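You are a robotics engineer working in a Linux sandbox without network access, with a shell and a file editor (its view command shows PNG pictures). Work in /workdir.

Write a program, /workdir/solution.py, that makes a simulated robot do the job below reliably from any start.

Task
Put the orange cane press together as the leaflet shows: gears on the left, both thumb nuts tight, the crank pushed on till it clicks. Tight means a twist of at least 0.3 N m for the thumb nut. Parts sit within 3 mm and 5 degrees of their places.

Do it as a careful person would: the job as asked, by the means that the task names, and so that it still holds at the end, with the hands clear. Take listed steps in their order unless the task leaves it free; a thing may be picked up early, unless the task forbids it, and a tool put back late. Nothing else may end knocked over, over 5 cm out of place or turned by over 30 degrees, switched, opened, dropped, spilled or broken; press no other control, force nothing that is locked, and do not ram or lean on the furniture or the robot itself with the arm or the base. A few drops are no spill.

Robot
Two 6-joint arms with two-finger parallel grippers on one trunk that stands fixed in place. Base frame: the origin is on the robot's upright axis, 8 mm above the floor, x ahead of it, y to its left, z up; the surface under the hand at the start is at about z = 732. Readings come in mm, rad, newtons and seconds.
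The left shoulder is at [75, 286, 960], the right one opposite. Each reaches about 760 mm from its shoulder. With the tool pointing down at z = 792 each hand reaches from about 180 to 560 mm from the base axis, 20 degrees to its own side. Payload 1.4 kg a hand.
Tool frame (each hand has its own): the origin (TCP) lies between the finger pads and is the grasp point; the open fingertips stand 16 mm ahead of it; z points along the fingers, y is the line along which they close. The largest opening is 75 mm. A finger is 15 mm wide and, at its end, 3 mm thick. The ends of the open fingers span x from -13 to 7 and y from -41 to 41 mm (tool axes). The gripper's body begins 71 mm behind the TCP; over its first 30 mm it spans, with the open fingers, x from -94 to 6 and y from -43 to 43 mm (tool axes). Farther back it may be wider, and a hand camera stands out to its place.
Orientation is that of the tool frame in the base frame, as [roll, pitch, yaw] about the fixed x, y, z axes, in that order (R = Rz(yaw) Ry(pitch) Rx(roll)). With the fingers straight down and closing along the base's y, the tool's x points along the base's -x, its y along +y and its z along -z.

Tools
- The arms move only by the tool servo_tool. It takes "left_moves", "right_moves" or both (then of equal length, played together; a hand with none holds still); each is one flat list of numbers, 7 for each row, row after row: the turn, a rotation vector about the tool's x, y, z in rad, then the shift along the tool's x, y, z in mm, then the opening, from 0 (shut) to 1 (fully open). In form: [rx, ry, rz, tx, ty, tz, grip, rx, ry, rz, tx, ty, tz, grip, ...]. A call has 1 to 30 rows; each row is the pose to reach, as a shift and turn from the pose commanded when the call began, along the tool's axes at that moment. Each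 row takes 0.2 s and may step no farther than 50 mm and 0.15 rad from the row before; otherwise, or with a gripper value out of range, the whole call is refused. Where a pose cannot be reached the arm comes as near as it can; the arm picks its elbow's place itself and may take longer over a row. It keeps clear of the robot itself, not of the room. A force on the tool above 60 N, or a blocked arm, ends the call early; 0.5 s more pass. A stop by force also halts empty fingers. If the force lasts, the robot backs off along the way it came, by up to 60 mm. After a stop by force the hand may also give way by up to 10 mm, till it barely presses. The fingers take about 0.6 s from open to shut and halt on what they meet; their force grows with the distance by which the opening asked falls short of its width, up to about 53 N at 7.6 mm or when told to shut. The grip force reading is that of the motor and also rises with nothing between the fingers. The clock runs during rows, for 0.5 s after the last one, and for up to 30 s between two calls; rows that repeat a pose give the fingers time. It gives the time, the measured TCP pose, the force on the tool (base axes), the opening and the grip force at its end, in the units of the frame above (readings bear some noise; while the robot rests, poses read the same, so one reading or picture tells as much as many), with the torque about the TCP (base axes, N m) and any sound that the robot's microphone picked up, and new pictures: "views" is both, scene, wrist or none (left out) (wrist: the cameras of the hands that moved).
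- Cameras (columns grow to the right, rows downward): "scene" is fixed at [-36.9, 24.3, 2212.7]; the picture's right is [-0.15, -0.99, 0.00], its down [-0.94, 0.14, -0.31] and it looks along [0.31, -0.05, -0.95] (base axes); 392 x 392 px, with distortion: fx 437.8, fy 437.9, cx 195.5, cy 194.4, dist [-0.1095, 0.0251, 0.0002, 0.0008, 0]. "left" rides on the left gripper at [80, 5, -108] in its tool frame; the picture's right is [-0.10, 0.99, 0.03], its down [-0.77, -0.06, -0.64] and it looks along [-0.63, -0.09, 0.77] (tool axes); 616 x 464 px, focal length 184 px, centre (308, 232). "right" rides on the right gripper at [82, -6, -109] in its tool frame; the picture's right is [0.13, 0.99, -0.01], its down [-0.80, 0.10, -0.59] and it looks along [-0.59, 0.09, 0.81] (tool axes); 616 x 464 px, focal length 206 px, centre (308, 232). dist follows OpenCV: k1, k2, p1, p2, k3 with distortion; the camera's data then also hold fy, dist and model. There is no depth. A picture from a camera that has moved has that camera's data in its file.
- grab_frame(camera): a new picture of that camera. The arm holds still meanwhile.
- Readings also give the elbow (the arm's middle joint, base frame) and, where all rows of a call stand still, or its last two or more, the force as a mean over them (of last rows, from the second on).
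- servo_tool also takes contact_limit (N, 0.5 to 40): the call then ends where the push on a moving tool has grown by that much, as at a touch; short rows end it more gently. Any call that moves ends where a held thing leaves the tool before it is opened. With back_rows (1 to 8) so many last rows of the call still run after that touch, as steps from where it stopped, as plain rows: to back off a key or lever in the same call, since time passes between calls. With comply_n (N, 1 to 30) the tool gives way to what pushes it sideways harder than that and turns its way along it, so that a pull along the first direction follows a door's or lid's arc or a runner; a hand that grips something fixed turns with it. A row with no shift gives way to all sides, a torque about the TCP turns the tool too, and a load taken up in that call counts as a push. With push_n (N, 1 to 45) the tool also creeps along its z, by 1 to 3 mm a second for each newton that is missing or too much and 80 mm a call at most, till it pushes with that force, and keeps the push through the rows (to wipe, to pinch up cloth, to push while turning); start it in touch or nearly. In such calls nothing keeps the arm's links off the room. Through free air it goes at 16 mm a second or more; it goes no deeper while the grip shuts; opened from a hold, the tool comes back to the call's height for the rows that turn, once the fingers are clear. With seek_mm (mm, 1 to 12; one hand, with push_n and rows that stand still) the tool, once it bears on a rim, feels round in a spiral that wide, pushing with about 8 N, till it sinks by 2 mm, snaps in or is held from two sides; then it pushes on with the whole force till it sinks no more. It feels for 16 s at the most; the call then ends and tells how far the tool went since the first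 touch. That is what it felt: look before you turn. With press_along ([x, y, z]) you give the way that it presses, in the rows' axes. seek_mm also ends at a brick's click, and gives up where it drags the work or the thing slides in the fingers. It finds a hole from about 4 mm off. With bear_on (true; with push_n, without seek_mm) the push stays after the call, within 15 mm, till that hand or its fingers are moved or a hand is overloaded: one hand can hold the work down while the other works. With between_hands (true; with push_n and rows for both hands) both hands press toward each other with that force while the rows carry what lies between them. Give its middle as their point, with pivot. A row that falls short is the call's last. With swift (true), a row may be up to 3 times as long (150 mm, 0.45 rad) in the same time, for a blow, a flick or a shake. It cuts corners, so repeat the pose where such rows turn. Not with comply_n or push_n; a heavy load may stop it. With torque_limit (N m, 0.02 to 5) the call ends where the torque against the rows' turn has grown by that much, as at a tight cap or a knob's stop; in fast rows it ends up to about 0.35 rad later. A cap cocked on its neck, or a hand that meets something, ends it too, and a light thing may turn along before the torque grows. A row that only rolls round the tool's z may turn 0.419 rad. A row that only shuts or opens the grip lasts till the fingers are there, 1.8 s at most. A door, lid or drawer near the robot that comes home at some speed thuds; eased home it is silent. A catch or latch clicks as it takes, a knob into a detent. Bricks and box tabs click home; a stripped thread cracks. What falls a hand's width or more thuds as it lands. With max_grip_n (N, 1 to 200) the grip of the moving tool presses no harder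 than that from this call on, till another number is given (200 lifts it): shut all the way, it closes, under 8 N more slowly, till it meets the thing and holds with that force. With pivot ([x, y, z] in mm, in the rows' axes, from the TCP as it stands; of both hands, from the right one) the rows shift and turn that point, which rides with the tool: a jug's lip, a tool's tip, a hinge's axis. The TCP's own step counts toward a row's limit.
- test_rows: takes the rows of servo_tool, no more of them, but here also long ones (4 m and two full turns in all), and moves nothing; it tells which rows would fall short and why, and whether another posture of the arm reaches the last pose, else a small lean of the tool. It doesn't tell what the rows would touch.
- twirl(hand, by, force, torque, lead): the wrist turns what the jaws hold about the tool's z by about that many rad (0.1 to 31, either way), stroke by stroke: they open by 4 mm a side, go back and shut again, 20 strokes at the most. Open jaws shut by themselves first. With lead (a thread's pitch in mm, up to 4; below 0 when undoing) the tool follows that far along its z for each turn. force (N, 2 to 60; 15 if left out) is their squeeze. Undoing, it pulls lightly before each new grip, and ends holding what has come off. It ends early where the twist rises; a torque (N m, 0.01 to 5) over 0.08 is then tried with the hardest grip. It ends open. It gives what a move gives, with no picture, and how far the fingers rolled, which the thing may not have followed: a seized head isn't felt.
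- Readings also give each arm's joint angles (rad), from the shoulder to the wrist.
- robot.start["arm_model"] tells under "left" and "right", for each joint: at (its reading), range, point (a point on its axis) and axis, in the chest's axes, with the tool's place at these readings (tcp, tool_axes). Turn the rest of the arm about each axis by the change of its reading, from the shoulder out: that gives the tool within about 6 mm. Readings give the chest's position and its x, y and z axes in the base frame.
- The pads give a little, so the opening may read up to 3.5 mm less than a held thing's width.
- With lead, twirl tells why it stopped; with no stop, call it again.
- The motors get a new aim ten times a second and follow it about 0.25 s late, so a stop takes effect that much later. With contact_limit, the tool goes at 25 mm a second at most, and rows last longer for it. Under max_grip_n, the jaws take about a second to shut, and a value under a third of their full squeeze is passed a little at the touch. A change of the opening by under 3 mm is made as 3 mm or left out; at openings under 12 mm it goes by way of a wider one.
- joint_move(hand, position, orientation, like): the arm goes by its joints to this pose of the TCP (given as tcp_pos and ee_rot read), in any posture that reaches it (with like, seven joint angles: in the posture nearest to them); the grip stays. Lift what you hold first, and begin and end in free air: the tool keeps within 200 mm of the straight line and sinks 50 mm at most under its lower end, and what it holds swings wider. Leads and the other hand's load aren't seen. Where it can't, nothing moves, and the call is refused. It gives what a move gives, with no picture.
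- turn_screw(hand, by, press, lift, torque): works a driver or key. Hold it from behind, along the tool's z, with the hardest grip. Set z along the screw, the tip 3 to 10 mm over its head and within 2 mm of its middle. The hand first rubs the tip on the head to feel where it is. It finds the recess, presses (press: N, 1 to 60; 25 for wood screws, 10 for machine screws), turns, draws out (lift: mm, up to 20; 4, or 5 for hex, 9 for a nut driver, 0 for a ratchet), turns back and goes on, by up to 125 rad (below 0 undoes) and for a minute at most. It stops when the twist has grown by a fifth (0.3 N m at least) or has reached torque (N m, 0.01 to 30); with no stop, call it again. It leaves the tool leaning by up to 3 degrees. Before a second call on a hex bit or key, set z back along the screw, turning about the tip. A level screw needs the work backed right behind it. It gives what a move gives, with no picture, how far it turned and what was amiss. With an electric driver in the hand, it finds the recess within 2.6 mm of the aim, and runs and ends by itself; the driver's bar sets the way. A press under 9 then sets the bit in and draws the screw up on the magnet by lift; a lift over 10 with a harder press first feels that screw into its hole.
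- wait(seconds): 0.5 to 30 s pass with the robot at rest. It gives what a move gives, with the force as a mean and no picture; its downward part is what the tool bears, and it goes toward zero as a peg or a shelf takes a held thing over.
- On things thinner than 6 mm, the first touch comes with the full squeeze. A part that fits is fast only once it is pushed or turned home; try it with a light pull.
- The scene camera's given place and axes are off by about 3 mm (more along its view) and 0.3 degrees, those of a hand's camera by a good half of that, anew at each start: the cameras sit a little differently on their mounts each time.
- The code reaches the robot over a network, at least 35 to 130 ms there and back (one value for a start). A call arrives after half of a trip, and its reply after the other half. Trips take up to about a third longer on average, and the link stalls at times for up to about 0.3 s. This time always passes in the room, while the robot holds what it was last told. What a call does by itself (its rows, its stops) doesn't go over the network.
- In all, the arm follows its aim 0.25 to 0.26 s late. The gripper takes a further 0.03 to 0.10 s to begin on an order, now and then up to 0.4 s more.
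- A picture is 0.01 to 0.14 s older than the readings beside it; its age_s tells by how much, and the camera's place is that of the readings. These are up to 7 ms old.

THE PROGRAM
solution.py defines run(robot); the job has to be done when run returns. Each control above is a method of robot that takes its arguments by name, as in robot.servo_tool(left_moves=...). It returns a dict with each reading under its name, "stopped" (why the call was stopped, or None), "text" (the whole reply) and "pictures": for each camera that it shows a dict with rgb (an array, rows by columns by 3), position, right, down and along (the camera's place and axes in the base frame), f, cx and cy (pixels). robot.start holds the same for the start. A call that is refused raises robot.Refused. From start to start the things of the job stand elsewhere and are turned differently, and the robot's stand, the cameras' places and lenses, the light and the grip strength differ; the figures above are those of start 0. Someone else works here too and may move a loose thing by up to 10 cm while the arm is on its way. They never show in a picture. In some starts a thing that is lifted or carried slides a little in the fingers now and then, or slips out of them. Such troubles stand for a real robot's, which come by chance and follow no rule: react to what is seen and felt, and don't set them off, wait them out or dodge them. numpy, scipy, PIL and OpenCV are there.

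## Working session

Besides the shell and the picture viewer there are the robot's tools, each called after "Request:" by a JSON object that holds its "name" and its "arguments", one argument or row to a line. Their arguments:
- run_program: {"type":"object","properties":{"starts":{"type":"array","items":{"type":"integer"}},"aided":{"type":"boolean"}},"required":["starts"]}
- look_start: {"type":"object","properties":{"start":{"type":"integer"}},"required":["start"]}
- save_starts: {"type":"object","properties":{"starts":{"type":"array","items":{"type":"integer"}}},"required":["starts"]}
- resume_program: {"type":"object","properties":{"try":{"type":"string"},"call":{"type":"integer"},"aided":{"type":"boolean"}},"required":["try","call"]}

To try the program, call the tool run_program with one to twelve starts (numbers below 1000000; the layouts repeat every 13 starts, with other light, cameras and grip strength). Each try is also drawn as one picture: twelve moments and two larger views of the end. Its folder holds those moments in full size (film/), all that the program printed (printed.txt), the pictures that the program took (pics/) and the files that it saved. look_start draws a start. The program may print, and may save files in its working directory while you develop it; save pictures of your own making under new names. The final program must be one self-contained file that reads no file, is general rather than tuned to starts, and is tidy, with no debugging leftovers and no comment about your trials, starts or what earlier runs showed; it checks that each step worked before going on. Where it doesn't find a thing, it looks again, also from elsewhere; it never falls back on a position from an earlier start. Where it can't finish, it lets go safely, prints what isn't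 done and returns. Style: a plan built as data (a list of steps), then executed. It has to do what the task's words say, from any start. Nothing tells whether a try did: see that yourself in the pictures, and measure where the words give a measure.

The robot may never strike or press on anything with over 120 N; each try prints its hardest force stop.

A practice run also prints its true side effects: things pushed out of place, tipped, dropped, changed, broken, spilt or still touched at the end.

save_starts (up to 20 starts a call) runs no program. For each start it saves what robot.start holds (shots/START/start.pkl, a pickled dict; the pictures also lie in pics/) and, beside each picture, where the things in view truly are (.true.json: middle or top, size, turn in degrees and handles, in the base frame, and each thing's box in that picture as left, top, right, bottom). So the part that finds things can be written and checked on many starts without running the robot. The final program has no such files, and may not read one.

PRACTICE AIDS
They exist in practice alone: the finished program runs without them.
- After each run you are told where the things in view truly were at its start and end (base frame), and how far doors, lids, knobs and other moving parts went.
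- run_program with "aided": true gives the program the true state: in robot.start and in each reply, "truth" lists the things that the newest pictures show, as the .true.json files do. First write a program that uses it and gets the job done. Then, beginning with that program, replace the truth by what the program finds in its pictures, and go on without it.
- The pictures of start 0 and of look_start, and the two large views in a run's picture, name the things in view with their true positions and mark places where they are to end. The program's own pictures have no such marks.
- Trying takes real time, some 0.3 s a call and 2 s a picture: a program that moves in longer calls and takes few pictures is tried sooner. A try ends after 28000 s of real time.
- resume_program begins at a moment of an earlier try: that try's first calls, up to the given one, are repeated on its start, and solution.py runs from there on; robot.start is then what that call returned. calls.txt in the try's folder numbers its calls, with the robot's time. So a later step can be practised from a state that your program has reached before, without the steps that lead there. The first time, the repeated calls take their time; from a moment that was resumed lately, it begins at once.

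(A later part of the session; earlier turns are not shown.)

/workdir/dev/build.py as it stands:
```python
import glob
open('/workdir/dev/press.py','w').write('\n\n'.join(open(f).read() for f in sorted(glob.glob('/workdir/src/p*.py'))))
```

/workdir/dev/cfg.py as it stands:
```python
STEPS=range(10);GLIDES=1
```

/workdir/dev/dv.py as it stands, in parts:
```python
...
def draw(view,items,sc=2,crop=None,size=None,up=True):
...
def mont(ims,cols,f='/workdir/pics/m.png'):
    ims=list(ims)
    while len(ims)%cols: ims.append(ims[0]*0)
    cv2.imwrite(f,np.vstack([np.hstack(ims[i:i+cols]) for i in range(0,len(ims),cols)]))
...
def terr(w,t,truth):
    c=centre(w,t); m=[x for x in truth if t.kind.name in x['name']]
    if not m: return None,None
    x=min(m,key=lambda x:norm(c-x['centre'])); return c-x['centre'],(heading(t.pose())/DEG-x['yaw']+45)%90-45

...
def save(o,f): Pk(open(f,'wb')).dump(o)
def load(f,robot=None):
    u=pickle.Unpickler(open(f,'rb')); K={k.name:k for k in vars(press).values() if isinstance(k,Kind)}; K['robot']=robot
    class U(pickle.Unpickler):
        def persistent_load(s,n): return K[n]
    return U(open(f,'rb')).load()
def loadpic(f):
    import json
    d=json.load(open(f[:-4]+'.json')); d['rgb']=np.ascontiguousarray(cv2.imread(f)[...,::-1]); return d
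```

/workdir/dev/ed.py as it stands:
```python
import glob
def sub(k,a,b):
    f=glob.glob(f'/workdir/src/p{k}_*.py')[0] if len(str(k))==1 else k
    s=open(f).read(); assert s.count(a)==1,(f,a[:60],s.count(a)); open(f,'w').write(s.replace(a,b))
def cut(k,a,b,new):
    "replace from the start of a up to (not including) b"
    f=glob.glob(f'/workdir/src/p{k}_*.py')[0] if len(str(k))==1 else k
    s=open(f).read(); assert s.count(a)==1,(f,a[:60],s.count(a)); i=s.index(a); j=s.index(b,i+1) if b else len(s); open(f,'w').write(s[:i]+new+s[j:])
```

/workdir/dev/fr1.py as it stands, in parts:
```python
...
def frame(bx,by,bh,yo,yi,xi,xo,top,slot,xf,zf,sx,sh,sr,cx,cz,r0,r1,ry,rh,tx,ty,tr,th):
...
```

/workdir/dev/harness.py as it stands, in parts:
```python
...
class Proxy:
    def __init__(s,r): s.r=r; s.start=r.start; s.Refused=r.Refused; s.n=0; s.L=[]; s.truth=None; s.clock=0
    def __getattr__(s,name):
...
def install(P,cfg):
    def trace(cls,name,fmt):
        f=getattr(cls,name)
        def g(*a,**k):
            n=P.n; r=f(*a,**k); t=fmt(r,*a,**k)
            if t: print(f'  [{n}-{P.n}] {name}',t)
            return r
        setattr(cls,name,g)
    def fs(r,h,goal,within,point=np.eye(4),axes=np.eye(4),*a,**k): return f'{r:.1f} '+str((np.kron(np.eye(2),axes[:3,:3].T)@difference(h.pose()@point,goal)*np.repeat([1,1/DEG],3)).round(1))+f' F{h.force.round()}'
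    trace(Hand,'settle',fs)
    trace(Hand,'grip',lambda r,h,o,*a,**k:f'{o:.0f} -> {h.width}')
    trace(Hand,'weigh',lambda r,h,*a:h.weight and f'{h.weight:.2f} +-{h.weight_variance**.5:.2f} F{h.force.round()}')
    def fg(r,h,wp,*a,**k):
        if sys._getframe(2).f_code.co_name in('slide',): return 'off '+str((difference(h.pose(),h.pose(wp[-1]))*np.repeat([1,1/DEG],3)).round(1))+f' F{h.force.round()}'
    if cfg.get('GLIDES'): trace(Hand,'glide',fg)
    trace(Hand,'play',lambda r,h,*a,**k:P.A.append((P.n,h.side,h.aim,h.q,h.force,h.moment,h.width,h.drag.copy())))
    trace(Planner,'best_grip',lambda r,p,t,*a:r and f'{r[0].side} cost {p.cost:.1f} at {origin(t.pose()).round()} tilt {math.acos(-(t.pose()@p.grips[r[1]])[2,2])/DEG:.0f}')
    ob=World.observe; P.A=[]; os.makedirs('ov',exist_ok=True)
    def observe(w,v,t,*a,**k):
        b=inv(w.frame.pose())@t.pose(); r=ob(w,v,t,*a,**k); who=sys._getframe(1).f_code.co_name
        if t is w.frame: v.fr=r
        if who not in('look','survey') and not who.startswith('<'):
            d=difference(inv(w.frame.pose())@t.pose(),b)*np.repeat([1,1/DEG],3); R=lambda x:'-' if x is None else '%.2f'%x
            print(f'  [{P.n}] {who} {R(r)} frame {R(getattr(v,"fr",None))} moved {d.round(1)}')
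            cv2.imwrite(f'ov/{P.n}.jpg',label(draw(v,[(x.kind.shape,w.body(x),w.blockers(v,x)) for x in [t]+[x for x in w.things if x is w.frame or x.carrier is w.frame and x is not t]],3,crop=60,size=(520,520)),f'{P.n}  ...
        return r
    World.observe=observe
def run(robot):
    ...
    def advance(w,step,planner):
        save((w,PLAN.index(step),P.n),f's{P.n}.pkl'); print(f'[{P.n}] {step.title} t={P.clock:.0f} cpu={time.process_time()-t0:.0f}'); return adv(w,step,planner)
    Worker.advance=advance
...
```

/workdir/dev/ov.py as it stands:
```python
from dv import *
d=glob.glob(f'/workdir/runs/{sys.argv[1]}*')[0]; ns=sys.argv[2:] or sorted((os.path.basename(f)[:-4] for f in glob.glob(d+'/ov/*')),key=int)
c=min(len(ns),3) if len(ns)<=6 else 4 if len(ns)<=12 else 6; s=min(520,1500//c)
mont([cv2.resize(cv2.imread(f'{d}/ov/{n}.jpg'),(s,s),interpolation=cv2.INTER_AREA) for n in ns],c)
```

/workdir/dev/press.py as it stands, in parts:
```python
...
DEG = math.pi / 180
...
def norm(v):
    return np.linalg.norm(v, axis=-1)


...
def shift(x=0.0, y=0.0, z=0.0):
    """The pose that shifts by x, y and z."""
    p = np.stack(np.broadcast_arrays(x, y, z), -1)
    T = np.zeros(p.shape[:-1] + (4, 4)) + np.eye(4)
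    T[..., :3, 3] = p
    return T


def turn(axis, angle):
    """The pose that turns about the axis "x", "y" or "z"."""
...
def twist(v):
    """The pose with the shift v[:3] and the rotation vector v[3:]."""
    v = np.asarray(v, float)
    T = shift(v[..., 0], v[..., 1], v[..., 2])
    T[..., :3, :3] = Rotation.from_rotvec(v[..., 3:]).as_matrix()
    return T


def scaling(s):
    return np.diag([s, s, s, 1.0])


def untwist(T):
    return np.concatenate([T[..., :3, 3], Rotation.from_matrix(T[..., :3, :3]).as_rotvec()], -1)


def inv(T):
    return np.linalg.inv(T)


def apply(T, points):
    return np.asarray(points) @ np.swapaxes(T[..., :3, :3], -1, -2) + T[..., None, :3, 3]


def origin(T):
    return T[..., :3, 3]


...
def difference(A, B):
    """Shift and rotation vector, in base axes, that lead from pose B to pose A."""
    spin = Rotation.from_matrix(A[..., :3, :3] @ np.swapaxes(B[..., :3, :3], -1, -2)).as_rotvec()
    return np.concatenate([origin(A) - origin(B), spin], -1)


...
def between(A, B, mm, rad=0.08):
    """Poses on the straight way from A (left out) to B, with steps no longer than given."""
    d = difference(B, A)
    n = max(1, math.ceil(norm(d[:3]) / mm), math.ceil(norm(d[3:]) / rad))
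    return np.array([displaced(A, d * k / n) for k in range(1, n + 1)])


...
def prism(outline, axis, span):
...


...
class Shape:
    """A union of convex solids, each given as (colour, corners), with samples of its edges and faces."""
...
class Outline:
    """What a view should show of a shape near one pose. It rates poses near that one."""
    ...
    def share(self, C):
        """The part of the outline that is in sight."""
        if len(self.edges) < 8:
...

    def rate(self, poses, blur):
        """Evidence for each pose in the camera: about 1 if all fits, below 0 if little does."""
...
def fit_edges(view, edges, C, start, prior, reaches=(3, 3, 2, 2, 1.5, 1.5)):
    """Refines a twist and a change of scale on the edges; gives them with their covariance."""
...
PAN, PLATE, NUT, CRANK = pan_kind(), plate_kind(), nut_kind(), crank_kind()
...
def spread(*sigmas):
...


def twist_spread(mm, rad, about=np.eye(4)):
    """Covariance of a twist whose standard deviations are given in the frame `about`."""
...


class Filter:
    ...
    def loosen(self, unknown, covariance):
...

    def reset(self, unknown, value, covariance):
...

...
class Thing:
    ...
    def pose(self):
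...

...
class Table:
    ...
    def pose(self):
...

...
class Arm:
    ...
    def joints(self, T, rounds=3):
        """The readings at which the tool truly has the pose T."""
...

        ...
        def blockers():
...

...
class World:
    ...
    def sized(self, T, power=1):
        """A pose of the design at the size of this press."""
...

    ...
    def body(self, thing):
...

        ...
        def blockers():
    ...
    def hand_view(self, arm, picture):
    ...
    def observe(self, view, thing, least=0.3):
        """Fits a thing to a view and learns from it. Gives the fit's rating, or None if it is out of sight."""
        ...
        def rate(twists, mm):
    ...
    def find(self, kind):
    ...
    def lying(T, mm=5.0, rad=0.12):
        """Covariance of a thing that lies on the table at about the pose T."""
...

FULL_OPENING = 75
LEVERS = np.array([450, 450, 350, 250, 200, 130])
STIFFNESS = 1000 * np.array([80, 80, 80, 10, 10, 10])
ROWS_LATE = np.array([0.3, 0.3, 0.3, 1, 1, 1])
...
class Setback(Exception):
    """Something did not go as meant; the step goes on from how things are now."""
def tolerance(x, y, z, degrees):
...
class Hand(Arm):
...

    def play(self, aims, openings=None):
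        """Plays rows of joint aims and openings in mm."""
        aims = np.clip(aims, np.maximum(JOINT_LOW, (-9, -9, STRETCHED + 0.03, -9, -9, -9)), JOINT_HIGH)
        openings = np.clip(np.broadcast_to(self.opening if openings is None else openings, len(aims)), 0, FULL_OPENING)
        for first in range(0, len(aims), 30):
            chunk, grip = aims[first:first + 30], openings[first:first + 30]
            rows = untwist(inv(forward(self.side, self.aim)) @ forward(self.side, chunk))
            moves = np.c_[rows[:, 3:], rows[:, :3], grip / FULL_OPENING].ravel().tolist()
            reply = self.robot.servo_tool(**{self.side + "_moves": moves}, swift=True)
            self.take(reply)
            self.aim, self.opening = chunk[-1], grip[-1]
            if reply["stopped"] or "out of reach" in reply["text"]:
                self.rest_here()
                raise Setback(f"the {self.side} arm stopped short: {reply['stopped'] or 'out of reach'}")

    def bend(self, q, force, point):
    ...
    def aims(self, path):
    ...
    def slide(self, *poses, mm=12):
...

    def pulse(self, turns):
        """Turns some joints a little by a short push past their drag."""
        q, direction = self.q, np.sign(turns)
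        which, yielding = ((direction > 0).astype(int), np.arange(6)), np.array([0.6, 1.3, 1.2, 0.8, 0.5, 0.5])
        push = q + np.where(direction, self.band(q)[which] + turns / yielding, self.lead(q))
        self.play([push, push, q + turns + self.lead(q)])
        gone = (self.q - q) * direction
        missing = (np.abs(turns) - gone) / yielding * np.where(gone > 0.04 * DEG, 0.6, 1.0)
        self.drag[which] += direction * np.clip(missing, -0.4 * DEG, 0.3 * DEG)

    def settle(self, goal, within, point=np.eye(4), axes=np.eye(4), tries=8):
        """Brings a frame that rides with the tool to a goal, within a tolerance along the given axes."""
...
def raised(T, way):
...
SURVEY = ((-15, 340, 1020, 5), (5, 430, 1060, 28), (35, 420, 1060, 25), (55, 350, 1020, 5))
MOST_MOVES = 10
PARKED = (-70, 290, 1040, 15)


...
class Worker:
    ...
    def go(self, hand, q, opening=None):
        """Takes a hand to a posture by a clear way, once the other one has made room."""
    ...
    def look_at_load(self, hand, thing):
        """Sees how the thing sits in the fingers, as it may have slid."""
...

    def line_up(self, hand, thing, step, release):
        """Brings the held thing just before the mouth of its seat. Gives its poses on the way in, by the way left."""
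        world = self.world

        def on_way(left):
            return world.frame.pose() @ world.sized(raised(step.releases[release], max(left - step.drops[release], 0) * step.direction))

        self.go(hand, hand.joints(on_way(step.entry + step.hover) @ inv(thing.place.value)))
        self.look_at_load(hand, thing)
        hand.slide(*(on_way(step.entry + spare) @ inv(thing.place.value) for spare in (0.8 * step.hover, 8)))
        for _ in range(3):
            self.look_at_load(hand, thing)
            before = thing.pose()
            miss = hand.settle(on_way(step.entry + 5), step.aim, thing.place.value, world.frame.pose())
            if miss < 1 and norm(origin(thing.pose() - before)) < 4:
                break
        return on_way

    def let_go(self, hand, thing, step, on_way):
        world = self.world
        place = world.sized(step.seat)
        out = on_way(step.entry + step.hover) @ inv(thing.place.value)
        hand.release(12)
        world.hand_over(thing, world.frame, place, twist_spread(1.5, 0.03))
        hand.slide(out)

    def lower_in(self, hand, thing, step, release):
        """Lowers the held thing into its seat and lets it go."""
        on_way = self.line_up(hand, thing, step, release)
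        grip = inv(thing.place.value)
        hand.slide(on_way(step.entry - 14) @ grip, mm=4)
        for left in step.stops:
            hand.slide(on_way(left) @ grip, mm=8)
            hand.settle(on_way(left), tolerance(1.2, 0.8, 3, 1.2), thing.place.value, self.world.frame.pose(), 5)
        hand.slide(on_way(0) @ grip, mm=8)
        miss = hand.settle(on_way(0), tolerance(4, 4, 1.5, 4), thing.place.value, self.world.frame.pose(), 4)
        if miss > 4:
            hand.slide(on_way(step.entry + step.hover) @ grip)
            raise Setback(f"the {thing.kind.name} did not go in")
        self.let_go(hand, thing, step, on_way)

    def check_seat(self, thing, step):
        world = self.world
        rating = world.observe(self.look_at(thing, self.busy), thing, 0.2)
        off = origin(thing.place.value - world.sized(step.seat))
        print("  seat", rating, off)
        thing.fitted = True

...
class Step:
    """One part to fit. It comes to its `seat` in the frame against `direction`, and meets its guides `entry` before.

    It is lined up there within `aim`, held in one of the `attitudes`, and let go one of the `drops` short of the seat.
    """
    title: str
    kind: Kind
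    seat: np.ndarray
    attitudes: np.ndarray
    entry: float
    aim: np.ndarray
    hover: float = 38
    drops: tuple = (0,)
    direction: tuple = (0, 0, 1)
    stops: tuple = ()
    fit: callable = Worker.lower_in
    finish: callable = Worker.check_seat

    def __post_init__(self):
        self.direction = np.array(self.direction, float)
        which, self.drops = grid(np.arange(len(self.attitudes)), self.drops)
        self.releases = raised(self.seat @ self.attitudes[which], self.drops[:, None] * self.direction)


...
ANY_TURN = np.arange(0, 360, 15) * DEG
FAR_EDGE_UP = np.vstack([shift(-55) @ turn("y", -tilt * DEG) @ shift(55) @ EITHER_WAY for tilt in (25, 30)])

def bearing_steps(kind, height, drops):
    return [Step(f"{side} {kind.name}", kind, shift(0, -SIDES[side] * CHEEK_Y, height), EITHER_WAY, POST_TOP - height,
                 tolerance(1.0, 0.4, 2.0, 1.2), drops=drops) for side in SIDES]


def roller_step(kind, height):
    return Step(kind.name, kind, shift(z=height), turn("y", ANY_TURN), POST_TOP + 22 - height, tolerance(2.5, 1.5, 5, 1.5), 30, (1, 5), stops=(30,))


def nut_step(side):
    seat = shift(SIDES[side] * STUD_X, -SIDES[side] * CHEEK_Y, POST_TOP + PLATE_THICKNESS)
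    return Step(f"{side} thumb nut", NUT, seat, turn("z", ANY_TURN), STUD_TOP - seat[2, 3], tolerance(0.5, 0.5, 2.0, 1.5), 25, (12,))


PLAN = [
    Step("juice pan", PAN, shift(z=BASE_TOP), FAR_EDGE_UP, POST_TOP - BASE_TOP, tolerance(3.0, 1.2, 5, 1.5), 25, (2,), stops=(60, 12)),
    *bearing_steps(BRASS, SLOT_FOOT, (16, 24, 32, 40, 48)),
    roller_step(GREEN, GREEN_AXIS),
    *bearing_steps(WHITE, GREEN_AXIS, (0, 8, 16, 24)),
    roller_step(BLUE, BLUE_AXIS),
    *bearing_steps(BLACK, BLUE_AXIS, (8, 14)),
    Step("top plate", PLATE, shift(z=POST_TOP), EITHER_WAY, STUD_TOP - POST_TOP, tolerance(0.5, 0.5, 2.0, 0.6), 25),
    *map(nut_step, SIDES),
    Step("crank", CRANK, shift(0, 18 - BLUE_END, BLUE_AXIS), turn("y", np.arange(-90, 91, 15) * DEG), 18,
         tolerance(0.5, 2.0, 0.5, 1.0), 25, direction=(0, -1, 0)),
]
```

View /workdir/pics/m.png

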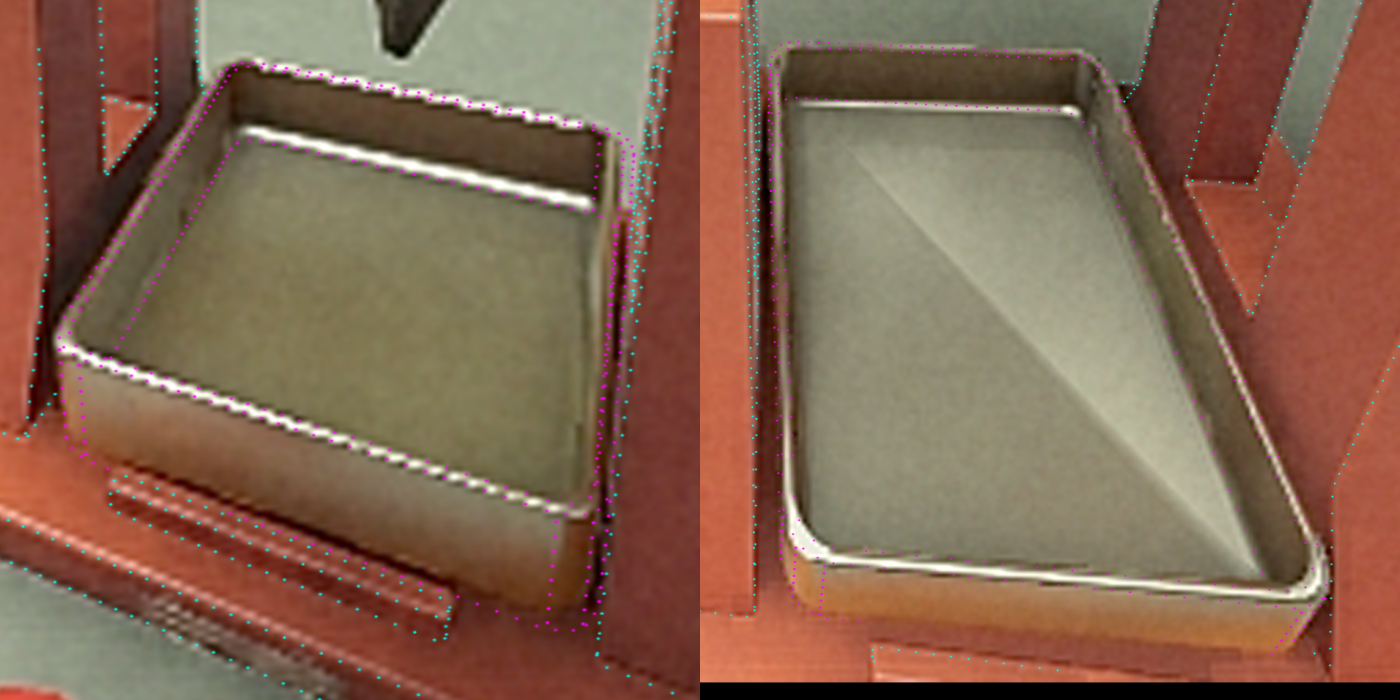

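```bash
cd /workdir/dev && cat > t3.py <<'E'
from dv import *
ims=[]
for s,n in ((29,31),(36,39)):
    W,_,_=load(f'../runs/017_start130/s{s}.pkl'); w=W.world; p=loadpic(f'../runs/017_start130/raw/{n}.png')
    h=W.hands[1]
    v=w.hand_view(h,p); print(w.observe(v,w.frame,0.1),end=' '); t=w.find(PAN)[0]
    for k in range(2):
        w.belief.loosen(t.place,w.lying(t.place.value,2,0.02)); r=w.observe(v,t,0.1)
    print(r,untwist(t.place.value)*np.repeat([1,1/DEG],3))
    ims.append(draw(v,[(t.kind.shape,w.body(t),w.blockers(v,t)) for t in (t,)]+[v.blockers()[0][:2]],6,crop=6,size=(800,800)))
mont(ims[:2],2)
E
python3 t3.py
```

```text
1.3219802315876994 0.6210752987554744 [ 309.6  -438.73   -0.3    -0.36    0.04   48.01]
0.9329906911164227 0.6154428352994091 [  -0.34  -51.65   24.54 -126.82 -126.87   -0.39]
```

View /workdir/pics/m.png

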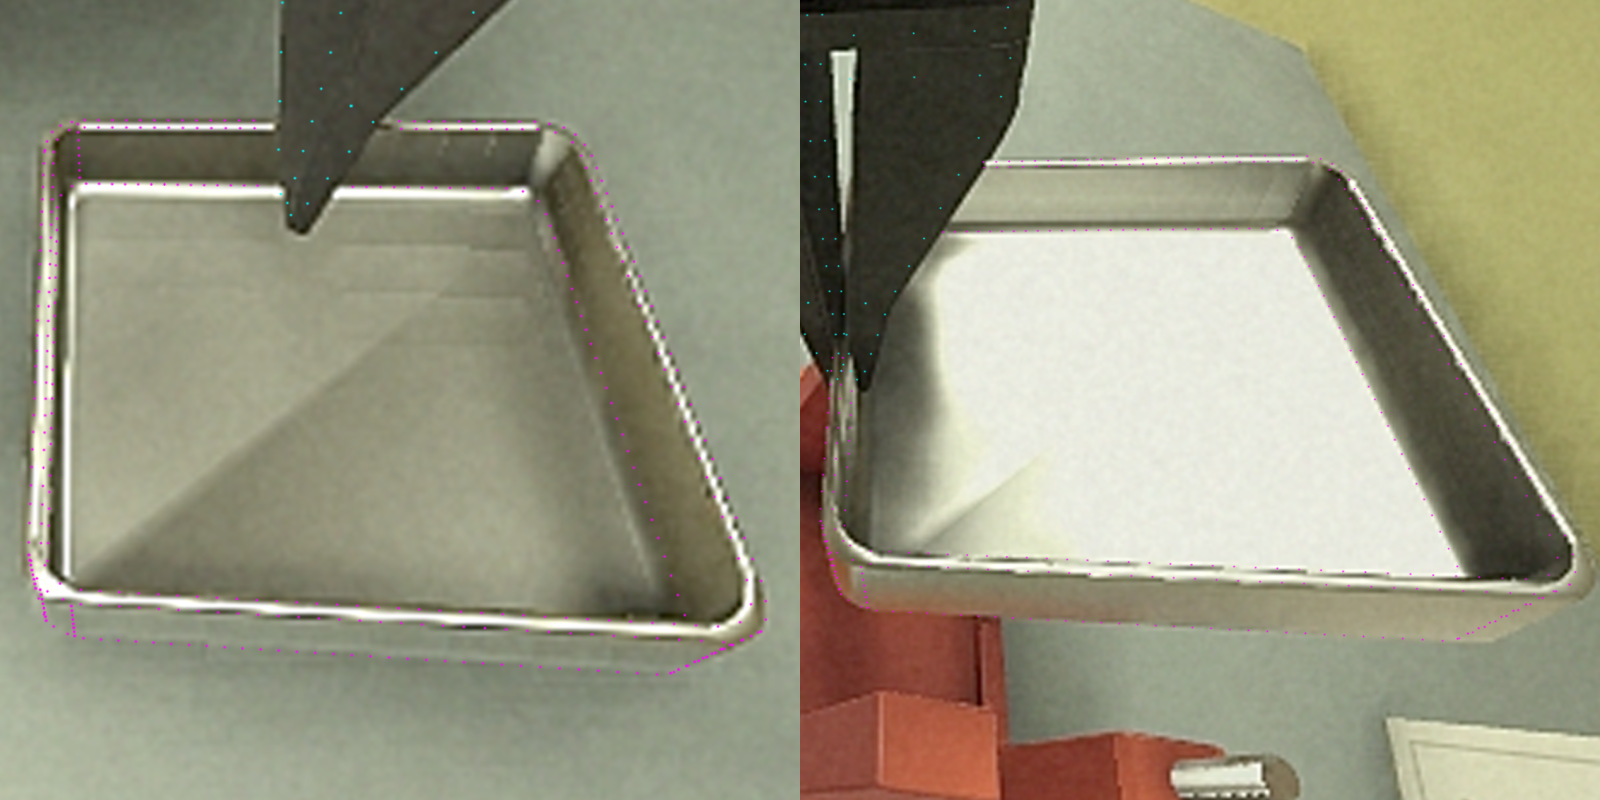

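```bash
cd /workdir/dev && cat > t4.py <<'E'
from dv import *
import press
D=[]
for run,s,n in (('017',29,31),('017',36,37),('017',36,39),('017',36,41),('017',54,56),('017',63,66),('017',63,68),('017',89,92),('017',89,94)):
    W,_,_=load(f'../runs/{run}_start130/s{s}.pkl'); w=W.world; p=loadpic(f'../runs/{run}_start130/raw/{n}.png')
    h=W.busy or W.hands[1]; v=w.hand_view(h,p); w.observe(v,w.frame,0.1); t=w.find(PAN)[0]
    for k in range(2):
        if t.carrier is w.frame: w.belief.reset(t.place,shift(3,0,12)@turn('y',-2.5*DEG),twist_spread(1.5,0.02))
        else: w.belief.loosen(t.place,twist_spread(2,0.03))
        r=w.observe(v,t,0.1)
    D.append((v,inv(v.pose())@t.pose(),[(b,inv(v.pose())@T,m) for b,T,m in w.blockers(v,t)],inv(w.frame.pose())@v.pose() if t.carrier is w.frame else None))
s=0.963
def shape(r,t,top,bot,fl,fil):
    def rim(inset):
        arc = (55-r, 47-r) + (r - inset) * np.array([(1, 0), (.87,.5),(0.5, 0.87), (0, 1)])
        return np.vstack([arc, arc[::-1] * (-1, 1), -arc, arc[::-1] * (1, -1)])
    outer, inner = rim(fil), rim(t)
    walls = [prism([outer[k - 1], outer[k], inner[k], inner[k - 1]], "z", (bot, top)) for k in range(16)]
    return Shape([("steel", solid) for solid in walls + [prism(inner, "z", (bot, fl))]], 3)
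def score(P,show=0):
    sh=shape(*P); R=[]
    for v,C,B,F in D:
        for k in range(2):
            e=Outline(v,sh,C@scaling(s),B,900).edges*np.array([s,s,1,1,1])[:,None]
            ch,_=fit_edges(v,e,C,np.zeros(7),spread([2]*3,[.03]*3,1e-4)); C=C@twist(ch[:6])
        o=Outline(v,sh,C@scaling(s),B,900); R.append(o.rate((C@scaling(s))[None],1)[0]/(o.share(C@scaling(s))+.03))
        if show and F is not None: print(untwist(F@C)*np.repeat([1,1/DEG],3))
    if show: print(P,np.array(R))
    return np.mean(R)
P=np.array([7,2,24,0,2,0.]); best=score(P,1)
for it in range(3):
  for i,st in enumerate([1,.4,.5,.5,.7,.3]):
    for d in (1,-1):
        while 1:
            Q=P.copy(); Q[i]+=d*st
            if Q[4]<=Q[3]+.3 or Q[1]<Q[5]+.4 or Q[0]<Q[1]+.5: break
            x=score(Q)
            if x<=best: break
            P,best=Q,x
score(P,1)
E
time python3 t4.py
```

```text
[-0.54 -2.58 14.12 -1.08 -1.91 -0.04]
[ 2.03 -0.36 11.96  1.25 -3.36  1.59]
[ 2.06 -0.58 11.61  0.83 -3.49  1.63]
[ 3.62  0.68 11.86  0.42 -0.9   1.15]
[ 3.87 -0.   11.68  0.75 -1.79  1.75]
[ 7.  2. 24.  0.  2.  0.] [0.67 0.56 0.62 0.61 0.46 0.69 0.68 0.48 0.48]
[-1.88 -2.16 14.71 -0.31 -1.04  0.79]
[ 2.93 -0.56 10.06  1.01 -2.73  1.78]
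[ 2.83 -0.82 10.32  1.01 -2.89  1.66]
[ 2.6  -0.28 12.34  1.61 -0.68  3.05]
[ 2.5   0.23 11.81  0.74 -2.09  1.88]
[ 7.   1.2 24.   1.5  2.   0. ] [0.7  0.59 0.67 0.66 0.5  0.73 0.71 0.58 0.51]
real	0m8.672s
user	0m9.654s
sys	0m0.228s
```

```bash
cd /workdir/dev && cat > e1.py <<'E'
from ed import *
sub(7,'''    def play(self, aims, openings=None):
        """Plays rows of joint aims and openings in mm."""
''','''    def play(self, aims, openings=None, **limits):
        """Plays rows of joint aims and openings in mm. Tells whether they ran through without meeting a limit."""
''')
sub(7,'''moves}, swift=True)''','''moves}, **(limits or {"swift": True}))''')
sub(7,'''                raise Setback(f"the {self.side} arm stopped short: {reply['stopped'] or 'out of reach'}")
''','''                if limits:
                    return False
                raise Setback(f"the {self.side} arm stopped short: {reply['stopped'] or 'out of reach'}")
        return True
''')
sub(7,'''    def pulse(self''','''    def feel(self, poses):
        """Follows tool poses row by row, but stops at a light touch."""
        return self.play(self.aims(self.joints(np.array(poses))), contact_limit=LIGHT_TOUCH)

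    def pulse(self''')
sub(7,'FULL_OPENING = 75\n','FULL_OPENING = 75\nLIGHT_TOUCH = 11\n')
cut(9,'    def line_up(','    def let_go','''    def enter(self, hand, thing, step, release):
        """Brings the held thing into the mouth of its seat, swaying so that it finds its way.

        Gives its poses on the way in, by the way that is left.
        """
        world = self.world

        def on_way(left, aside=0.0):
            way = max(left - step.drops[release], 0) * step.direction + aside
            return world.frame.pose() @ world.sized(raised(step.releases[release], way))

        self.go(hand, hand.joints(on_way(step.entry + step.hover) @ inv(thing.place.value)))
        self.look_at_load(hand, thing)
        for vigour in (1.0, 1.4, 2.0):
            hand.slide(*(on_way(step.entry + spare) @ inv(thing.place.value) for spare in (12, 8)))
            for _ in range(3):
                self.look_at_load(hand, thing)
                before = thing.pose()
                miss = hand.settle(on_way(step.entry + 4.5), step.aim, thing.place.value, world.frame.pose())
                if miss < 1 and norm(origin(thing.pose() - before)) < 5:
                    break
            hand.feel([on_way(step.entry + 4 - row / 2, vigour * step.sway * np.sin(row * SWAY_RATES)) @ inv(thing.place.value) for row in range(1, 29)])
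            if self.way_left(thing, step) < step.entry - 6:
                return on_way
        hand.slide(on_way(step.entry + step.hover) @ inv(thing.place.value))
        raise Setback(f"the {thing.kind.name} did not find its way in")

    def way_left(self, thing, step):
        """How far a thing is from its seat along the way in, going by its foremost corner."""
        world, corners = self.world, thing.kind.shape.corners
        now = apply(world.sized(inv(world.frame.pose()) @ thing.pose(), -1), corners)
        return (now @ step.direction).min() - (apply(step.seat, corners) @ step.direction).min()

''')
cut(9,'        on_way = self.line_up(','    def check_seat','''        on_way, frame = self.enter(hand, thing, step, release), self.world.frame
        for left in step.stops:
            hand.feel(between(hand.pose(), on_way(left) @ inv(thing.place.value), 4))
            with contextlib.suppress(Setback):
                self.look_at_load(hand, thing)
            hand.settle(on_way(left), tolerance(1.0, 0.8, 3, 1.0), thing.place.value, frame.pose(), 5)
        hand.feel(between(hand.pose(), on_way(0) @ inv(thing.place.value), 3))
        print("  left", self.way_left(thing, step), step.drops[release])
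        if self.way_left(thing, step) > step.drops[release] + 6:
            hand.slide(on_way(step.entry + step.hover) @ inv(thing.place.value))
            raise Setback(f"the {thing.kind.name} did not go in")
        self.let_go(hand, thing, step, on_way)

''')
sub(9,'MOST_MOVES = 10\n','MOST_MOVES = 10\nSWAY_RATES = 2 * math.pi * np.array([3, 4, 3]) / 28\n')
sub(9,'''    aim: np.ndarray
''','''    aim: np.ndarray
    sway: tuple
''')
sub(9,'self.direction = np.array(self.direction, float)','self.direction, self.sway = np.array(self.direction, float), np.array(self.sway, float)')
sub(9,'tolerance(1.0, 0.4, 2.0, 1.2), drops','tolerance(1.0, 0.6, 2.0, 1.2), (1, 2.2, 0), drops')
sub(9,'tolerance(2.5, 1.5, 5, 1.5), 30','tolerance(2.5, 1.5, 5, 1.5), (0, 0, 0), 30')
sub(9,'tolerance(0.5, 0.5, 2.0, 1.5), 25','tolerance(0.5, 0.5, 2.0, 1.5), (1.5, 1.5, 0), 25')
sub(9,'tolerance(3.0, 1.2, 5, 1.5), 25','tolerance(3.0, 1.2, 5, 1.5), (0, 0.5, 0), 25')
sub(9,'tolerance(0.5, 0.5, 2.0, 0.6), 25','tolerance(0.6, 0.6, 2.0, 0.6), (2, 2, 0), 25')
sub(9,'tolerance(0.5, 2.0, 0.5, 1.0), 25','tolerance(0.5, 2.0, 0.5, 1.0), (1.5, 0, 1.5), 25')
sub(9,'shift(-55) @ turn','shift(-56) @ turn')
sub('harness.py','''    if cfg.get('GLIDES')''','''    trace(Hand,'feel',lambda r,h,p:f'{r} off '+str((difference(h.pose(),p[-1])*np.repeat([1,1/DEG],3)).round(1))+f' F{h.force.round()}')
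    if cfg.get('GLIDES')''')
sub('harness.py','''moved {d.round(1)}')''','''moved {d.round(1)}'+(' true '+str((-terr(w,t,P.truth)[0]+origin(w.frame.pose())).round(1)) if P.truth and terr(w,t,P.truth)[0] is not None else ''))''')
sub('harness.py','''        save((w,PLAN.index(step),P.n)''','''        P.k=getattr(P,'k',0)+1 if getattr(P,'last',-9)>=P.n-1 else 0; P.last=P.n
        if P.k>2: raise RuntimeError('stuck')
        save((w,PLAN.index(step),P.n)''')
E
python3 e1.py && python3 build.py && echo "STEPS=range(10)" > cfg.py
```

```text
(no output)
```

Request:
{"name": "run_program", "arguments": {
  "starts": [130],
  "aided": true
}}

```text
start 130: the program ran to its end; ended at 55 s after 29 calls; force stops 0; side effects: none; picture: runs/018_start130/film.png
truly, at the start (base frame, mm): juice pan middle [321.0, -429.0, 743.0], turned 139.0 degrees; brass bearing middle [380.0, 180.0, 742.0], turned 132.0 degrees; brass bearing middle [427.0, 296.0, 742.0], turned -20.0 degrees; white bearing middle [366.0, 324.0, 754.0], turned -145.0 degrees; white bearing middle [362.0, -39.0, 754.0], turned 85.0 degrees; black bearing middle [561.0, 227.0, 748.0], turned 172.0 degrees; black bearing middle [480.0, -15.0, 748.0], turned 160.0 degrees; green gear roller middle [488.0, -415.0, 764.0], turned -178.0 degrees; blue gear roller middle [561.0, -434.0, 764.0], turned 180.0 degrees; top plate middle [637.0, -23.0, 746.0], turned 148.0 degrees; thumb nut middle [347.0, -131.0, 740.0], turned -89.0 degrees; thumb nut middle [291.0, -102.0, 740.0], turned 36.0 degrees; press crank middle [333.0, 48.0, 743.0], turned 126.0 degrees
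truly, at the end (base frame, mm): juice pan middle [321.0, -429.0, 743.0], turned 139.0 degrees; brass bearing middle [380.0, 180.0, 742.0], turned 132.0 degrees; brass bearing middle [427.0, 296.0, 742.0], turned -20.0 degrees; white bearing middle [366.0, 324.0, 754.0], turned -145.0 degrees; white bearing middle [362.0, -39.0, 754.0], turned 85.0 degrees; black bearing middle [561.0, 227.0, 748.0], turned 172.0 degrees; black bearing middle [480.0, -15.0, 748.0], turned 160.0 degrees; green gear roller middle [488.0, -415.0, 764.0], turned -178.0 degrees; blue gear roller middle [561.0, -434.0, 764.0], turned 180.0 degrees; top plate middle [637.0, -23.0, 746.0], turned 148.0 degrees; thumb nut middle [347.0, -131.0, 740.0], turned -89.0 degrees; thumb nut middle [291.0, -102.0, 740.0], turned 36.0 degrees; press crank middle [333.0, 48.0, 743.0], turned 126.0 degrees
```

```bash
cd /workdir && cat > dev/lg <<'E'
#!/bin/bash
# lg RUN [grep -v pattern]
cat /workdir/runs/$1*/log.txt | sed -E 's/ +/ /g; s/\[ /[/g; s/ \]/]/g; s/-0\.( |\])/0\1/g; s/\.( |\])/\1/g; s/look_at_load/load/' | grep -vE "${2:-^$}" | cut -c1-170
E
chmod +x dev/lg; dev/lg 018
```

```text
scale 0.9635059421586667 [453.09 -163.99 727.28] [('frame', 0.75), ('leafl', 0.75), ('thumb', 1.23), ('thumb', 1.17), ('top p', 0.94), ('green', 0.71), ('blue ', 0.68), (
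Traceback (most recent call last):
 File "/workdir/dev/harness.py", line 57, in run
 if first<=i<len(PLAN) and not w.carry_out(PLAN[i]): print('GAVE UP'); break
 ~~~~~~~~~~~^^^^^^^^^
 File "/workdir/dev/press.py", line 1710, in carry_out
 if self.advance(step, planner):
 ~~~~~~~~~~~~^^^^^^^^^^^^^^^
 File "/workdir/dev/harness.py", line 48, in advance
 P.k=getattr(P,'k',0)+1 if getattr(P,'last',-9)>=P.n-1 else 0; P.last=P.n
 ^^^^^^^^^^^^^^^^^^^^^^^^^^^
TypeError: '>=' not supported between instances of 'function' and 'int'
```

```bash
cd /workdir/dev && sed -i 's/s.clock=0$/s.clock=0; s.k=0; s.last=-9/' harness.py && grep -c "s.last=-9" harness.py; python3 -m pyflakes --version; python3 -m pylint --version 2>&1 | head -1
```

```text
1
python3.13: No module named pylint
python3.13: No module named pyflakes
```

Request:
{"name": "run_program", "arguments": {
  "starts": [130],
  "aided": true
}}

```text
start 130: the program ran to its end; ended at 360 s after 172 calls; force stops 0; side effects: none; picture: runs/019_start130/film.png
truly, at the start (base frame, mm): juice pan middle [321.0, -429.0, 743.0], turned 139.0 degrees; brass bearing middle [380.0, 180.0, 742.0], turned 132.0 degrees; brass bearing middle [427.0, 296.0, 742.0], turned -20.0 degrees; white bearing middle [366.0, 324.0, 754.0], turned -145.0 degrees; white bearing middle [362.0, -39.0, 754.0], turned 85.0 degrees; black bearing middle [561.0, 227.0, 748.0], turned 172.0 degrees; black bearing middle [480.0, -15.0, 748.0], turned 160.0 degrees; green gear roller middle [488.0, -415.0, 764.0], turned -178.0 degrees; blue gear roller middle [561.0, -434.0, 764.0], turned 180.0 degrees; top plate middle [637.0, -23.0, 746.0], turned 148.0 degrees; thumb nut middle [347.0, -131.0, 740.0],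 turned -89.0 degrees; thumb nut middle [291.0, -102.0, 740.0], turned 36.0 degrees; press crank middle [333.0, 48.0, 743.0], turned 126.0 degrees
truly, at the end (base frame, mm): juice pan middle [456.0, -156.0, 755.0], turned -91.0 degrees; brass bearing middle [458.0, -98.0, 787.0], turned 88.0 degrees; brass bearing middle [455.0, -209.0, 787.0], turned -92.0 degrees; white bearing middle [326.0, -35.0, 751.0], turned 112.0 degrees; white bearing middle [386.0, -42.0, 754.0], turned 35.0 degrees; black bearing middle [561.0, 227.0, 748.0], turned 172.0 degrees; black bearing middle [480.0, -15.0, 748.0], turned 160.0 degrees; green gear roller middle [458.0, -148.0, 797.0], turned 178.0 degrees; blue gear roller middle [561.0, -434.0, 764.0], turned 179.0 degrees; top plate middle [637.0, -23.0, 746.0], turned 148.0 degrees; thumb nut middle [347.0, -131.0, 740.0], turned -89.0 degrees; thumb nut middle [291.0, -102.0, 740.0], turned 36.0 degrees; press crank middle [333.0, 48.0, 743.0], turned 126.0 degrees; roller rest middle [524.0, -424.0, 741.0], turned -95.0 degrees
```

```bash
cd /workdir && dev/lg 019 'confirm|grip [0-9]'
```

```text
scale 0.9632534423119317 [453.07 -164.2 726.61] [('frame', 0.75), ('leafl', 0.74), ('thumb', 1.22), ('thumb', 1.18), ('top p', 0.95), ('green', 0.72), ('blue ', 0.66), ('
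[29] juice pan t=55 cpu=16
 [29-29] best_grip right cost 4.2 at [308 -439 726] tilt 0
 [32-33] settle 0.8 [-1.3 -0.4 -1 0.1 -0.1 -0.1] F[-1 0 0]
 [33-34] settle 0.8 [-0.6 -0.5 -1 0 -0.2 0] F[-1 0 -1]
[36] juice pan t=85 cpu=20
 [37] load 0.59 frame 1.27 moved [0.5 -3.9 -3.5 -1.1 -2.6 0.8] true [462.9 -151.2 735.3]
 [38-38] weigh 1.56 +-0.39 F[0 -1 0]
 [39] load 0.59 frame 0.83 moved [0.1 0 -0.5 -1.4 0.3 -0.5] true [451 -156.9 734.5]
 [41] load 0.59 frame 0.82 moved [-0.5 -0.5 0.7 -0.5 0.5 -0.4] true [451.5 -155.8 734.1]
 [41-41] settle 0.6 [-1.3 0 1.1 -0.9 0.6 -0.2] F[-1 1 -1]
 [41-42] feel True off [-0.9 0.2 -0.6 -0.1 0 0.2] F[-1 -1 -1]
 [42-43] feel True off [-0.2 -0.8 -0.1 0.4 -0.4 0] F[0 1 0]
 [44] load 0.60 frame 0.72 moved [0.1 1.1 -0.4 1.5 0.1 1.2] true [450.3 -157.8 734.1]
 [44-49] settle 1.8 [0.3 1.5 -0.2 1 -0.6 0.9] F[-1 0 -2]
 [49-50] feel True off [0.3 2.6 -0.6 0.3 -0.6 -0.2] F[0 0 0]
 [51] load 0.63 frame 0.82 moved [0.1 -0.3 -0.2 1.1 0 0.5] true [450.7 -156.9 735.7]
 [51-53] settle 0.7 [-0.7 0.5 0 0.6 -0.1 0.4] F[0 1 -1]
 [53-54] feel True off [3.8 1.9 2.4 0.3 -1.5 -0.2] F[-1 -2 0]
 left 4.496188169591569 2
[56] juice pan t=127 cpu=22
 [58] check_seat 0.44 frame 0.72 moved [0.5 -1.6 -0.9 -0.7 0.5 -0.1] true [455.5 -154.5 734.8]
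 seat 0.4364954380961161 [0.46 -1.57 -0.94]
[58] left brass bearing t=130 cpu=23
 [58-58] best_grip right cost 4.1 at [382 172 728] tilt 25
 [61-63] settle 0.7 [0.2 -1 -1.5 -0.1 -0.3 -0.1] F[-1 -2 0]
 [63-64] settle 0.3 [-0.5 0.6 0.3 0.1 0.2 0] F[-2 -3 0]
[66] left brass bearing t=146 cpu=25
 [67] load 0.93 frame - moved [-1.5 1.8 4.1 0.4 -0.1 0.2] true [453.5 -159 729.4]
 [68-68] weigh 1.05 +-0.32 F[3 2 0]
 [69] load 1.01 frame 0.49 moved [-0.2 0.1 0.1 -0.1 0.1 0.1] true [454.5 -153.9 732.4]
 [71] load 0.97 frame 0.77 moved [0 0 0 0 0.1 0] true [454.7 -154.1 732.4]
 [71-72] settle 0.4 [0.2 -0.1 0.8 0.2 0.2 -0.1] F[1 1 -1]
 [72-73] feel True off [-0.1 1.3 0.8 0 0 0.1] F[-3 -2 -1]
 [73-74] feel True off [0.3 -1.1 1.1 0.2 -0.2 -0.2] F[-1 1 2]
 left 49.100431980527645 48
[76] left brass bearing t=173 cpu=26
 [78] check_seat 0.75 frame - moved [-0.4 0.6 0 -0.3 -0.9 -0.4] true [455.4 -154.4 733.5]
 seat 0.7470960257760693 [-0.4 0.61 0]
[78] right brass bearing t=176 cpu=27
 [78-78] best_grip right cost 6.1 at [431 288 729] tilt 50
 [81-81] settle 0.9 [1.3 0.6 1.4 0 0.2 0.1] F[-4 -5 2]
 [81-86] settle 1.2 [-0.6 -0.3 1.6 -0.6 0.6 0.3] F[-2 -2 2]
[88] right brass bearing t=196 cpu=28
 [89] load 1.09 frame - moved [-1.1 0.2 1 -2.3 0.9 0.1] true [448.8 -156 731]
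 [90-90] weigh 0.89 +-0.23 F[2 1 -1]
 [91] load 1.05 frame 0.80 moved [0.5 0.1 0 -0.1 0 -0.2] true [455.8 -154.2 733.4]
 [93] load 1.07 frame 1.01 moved [0.2 0 0 -0.1 0 -0.2] true [456.7 -154.7 733.2]
 [93-95] settle 0.7 [-0.6 0.2 -1.4 0.2 0.1 0] F[0 0 0]
 [95-96] feel True off [0.3 0.4 -1 -0.3 -0.1 0.1] F[-3 -1 0]
 [96-97] feel True off [0.3 -0.8 0.6 0.2 -0.7 -0.3] F[2 0 1]
 left 16.5751143028224 16
[99] right brass bearing t=228 cpu=30
 [101] check_seat 0.64 frame 0.87 moved [0.9 0.1 0.2 -0.3 0.9 1.9] true [455.7 -154.3 733.5]
 seat 0.6446895042471881 [0.92 0.1 0.18]
[101] green gear roller t=232 cpu=30
 [101-101] best_grip right cost 2.8 at [478 -434 760] tilt 30
 [104-105] settle 0.6 [0.7 -0.5 -2.3 -0.2 -0.7 -0.1] F[0 -2 -1]
 [105-107] settle 0.8 [-1.6 0.2 -0.6 -0.1 -0.4 -0.5] F[0 0 1]
[109] green gear roller t=248 cpu=33
 [110] load 0.24 frame 0.43 moved [0 0 0 0 0 0] true [461.3 -150.6 730.7]
 [110] load 0.22 frame 0.43 moved [0 0 0 0 0 0] true [461.3 -150.6 730.7]
green gear roller: the green gear roller is not seen in the fingers
[110] green gear roller t=248 cpu=33
 [111] load 0.26 frame 0.44 moved [-0.7 1.2 -0.1 0.1 0.2 0.6] true [461.1 -152.1 730.7]
 [112-112] weigh 4.68 +-0.44 F[0 1 -4]
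 [113] load 0.53 frame 0.68 moved [-0.1 -0.5 0.2 -0.2 -0.1 0] true [455.2 -154.7 731.7]
 [115] load 0.50 frame 0.61 moved [-0.1 0.1 0.1 0.2 0 0.1] true [456.1 -155.1 732]
 [115-115] settle 0.8 [-2 -0.7 3.2 -0.3 -0.1 0.1] F[0 0 -3]
 [115-116] feel True off [-1.1 0.3 -0.6 -0.1 -0.2 0.2] F[0 0 -2]
 [116-117] feel True off [-0.4 -0.8 0.6 -0.1 0.1 -0.2] F[0 0 -3]
 [118] load 0.20 frame 0.51 moved [0 0 0 0 0 0] true [455.7 -154.2 733]
 [118] load 0.10 frame 0.51 moved [0 0 0 0 0 0] true [455.7 -154.2 733]
 [118-118] settle 0.8 [-0.3 -0.7 0.2 -0.4 0.1 -0.2] F[0 0 -3]
 [118-119] feel True off [-1 -1.6 -0.3 -0.3 0.2 -0.1] F[0 1 -3]
 left 4.056469027101812 5
[121] green gear roller t=274 cpu=35
 [123] check_seat 0.26 frame 0.69 moved [1.5 0.4 -0.7 0.1 -0.2 1.2] true [456 -155.2 733.8]
 seat 0.26198704032940084 [1.53 0.43 -0.73]
[123] left white bearing t=276 cpu=36
 [123-123] best_grip right cost 2.0 at [358 -48 730] tilt 25
left white bearing: the white bearing is not where it was
[125] left white bearing t=281 cpu=37
 [125-125] best_grip left cost 7.5 at [371 315 730] tilt 5
 [130-131] settle 0.9 [0.3 -1.4 0.9 -0.2 -0.5 -0.1] F[1 -1 0]
 [131-132] settle 0.4 [-0.4 -0.2 -0.6 -0.1 -0.1 0] F[0 0 -1]
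[134] left white bearing t=303 cpu=38
 [135] load 0.67 frame - moved [-1.6 0.3 1.1 0 0 0.1] true [445.5 -156.9 731]
 [136-136] weigh 0.60 +-0.24 F[-1 0 0]
 [137] load 0.36 frame 0.65 moved [-0.2 0.3 0.2 0.3 0.2 -0.1] true [448.9 -157.8 730.2]
 [138-143] settle 2.0 [-2.1 0.7 2.4 -0.2 -0.3 -0.1] F[-1 1 6]
[145] left white bearing t=318 cpu=39
 [145-145] best_grip left cost 7.0 at [414 153 730] tilt 5
 [148-149] settle 1.0 [-1.4 1.4 -4 -0.1 0.3 -0.1] F[1 -1 0]
 [149-149] settle 0.7 [-1.4 1.4 0 -0.1 0.3 -0.1] F[1 -1 0]
[151] left white bearing t=326 cpu=40
 [152] load 0.40 frame 0.76 moved [-0.1 2 1.8 0 1 -0.3] true [449.5 -157.5 730.1]
 [153-153] weigh 0.40 +-0.24 F[-2 1 3]
 [154] load 0.47 frame 0.79 moved [0.3 0.2 0.8 0 0 0] true [452.8 -157.8 729.3]
 [155-160] settle 37.2 [23 -3.6 44.7 -2.5 -6.3 -0.3] F[-6 2 11]
[162] left white bearing t=341 cpu=41
 [162-162] best_grip left cost 7.0 at [351 -48 731] tilt 5
left white bearing: the white bearing is not where it was
[164] left white bearing t=343 cpu=42
 [164-164] best_grip left cost 7.5 at [382 -53 731] tilt 30
left white bearing: the white bearing is not where it was
[166] left white bearing t=347 cpu=43
 [166-166] best_grip left cost 7.0 at [330 -55 730] tilt 5
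left white bearing: the white bearing is not where it was
[168] left white bearing t=351 cpu=44
 [168-168] best_grip left cost 7.5 at [382 -53 730] tilt 30
left white bearing: the white bearing is not where it was
[170] left white bearing t=356 cpu=46
 [170-170] best_grip left cost 7.0 at [330 -55 730] tilt 5
left white bearing: the white bearing is not where it was
GAVE UP
END 172 359.7 46.696293433
```

```bash
cd /workdir/dev && ./lg 019 | grep confirm | tail -12; python3 ov.py 019 125 137 164 166 110 123
```

```text
 [129] confirm 0.72 frame 0.31 moved [-0.4 -2.5 0.1 -0.2 0 -0.6] true [446.1 -154.8 732.1]
 [147] confirm 0.75 frame 0.81 moved [0.1 0.2 0.1 0 0.1 0.1] true [449.2 -156.6 732.3]
 [164] confirm 0.01 frame 0.80 moved [0 0 0 0 0 0] true [425.4 -153.3 728.9]
 [164] confirm 0.61 frame 0.80 moved [0.3 0.2 0.1 0 0.1 -1.9] true [454.4 -155.3 731.9]
 [166] confirm 0.40 frame 0.53 moved [0 0 0 0 0 0] true [454.4 -155.2 731.9]
 [166] confirm 0.18 frame 0.53 moved [-1.3 3.5 0 0 0.1 -0.4] true [446.7 -146.2 728.9]
 [168] confirm 0.27 frame 0.65 moved [0 0 0 0 0 0] true [446.6 -146.5 728.9]
 [168] confirm 0.82 frame 0.65 moved [0.3 0.2 0.1 0 0 -0.3] true [454.4 -155.2 731.9]
 [170] confirm 0.46 frame 0.60 moved [0 0 0 0 0 0] true [454.4 -155.2 731.9]
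 [170] confirm 0.23 frame 0.60 moved [-1.4 2.9 0 0 0 -2] true [446.6 -145.8 728.9]
 [172] confirm 0.36 frame 0.81 moved [0 0 0 0 0 0] true [446.5 -145.9 728.9]
 [172] confirm 0.91 frame 0.81 moved [0.2 -0.3 0.1 -0.1 0.1 -0.7] true [454.3 -155 731.8]
```

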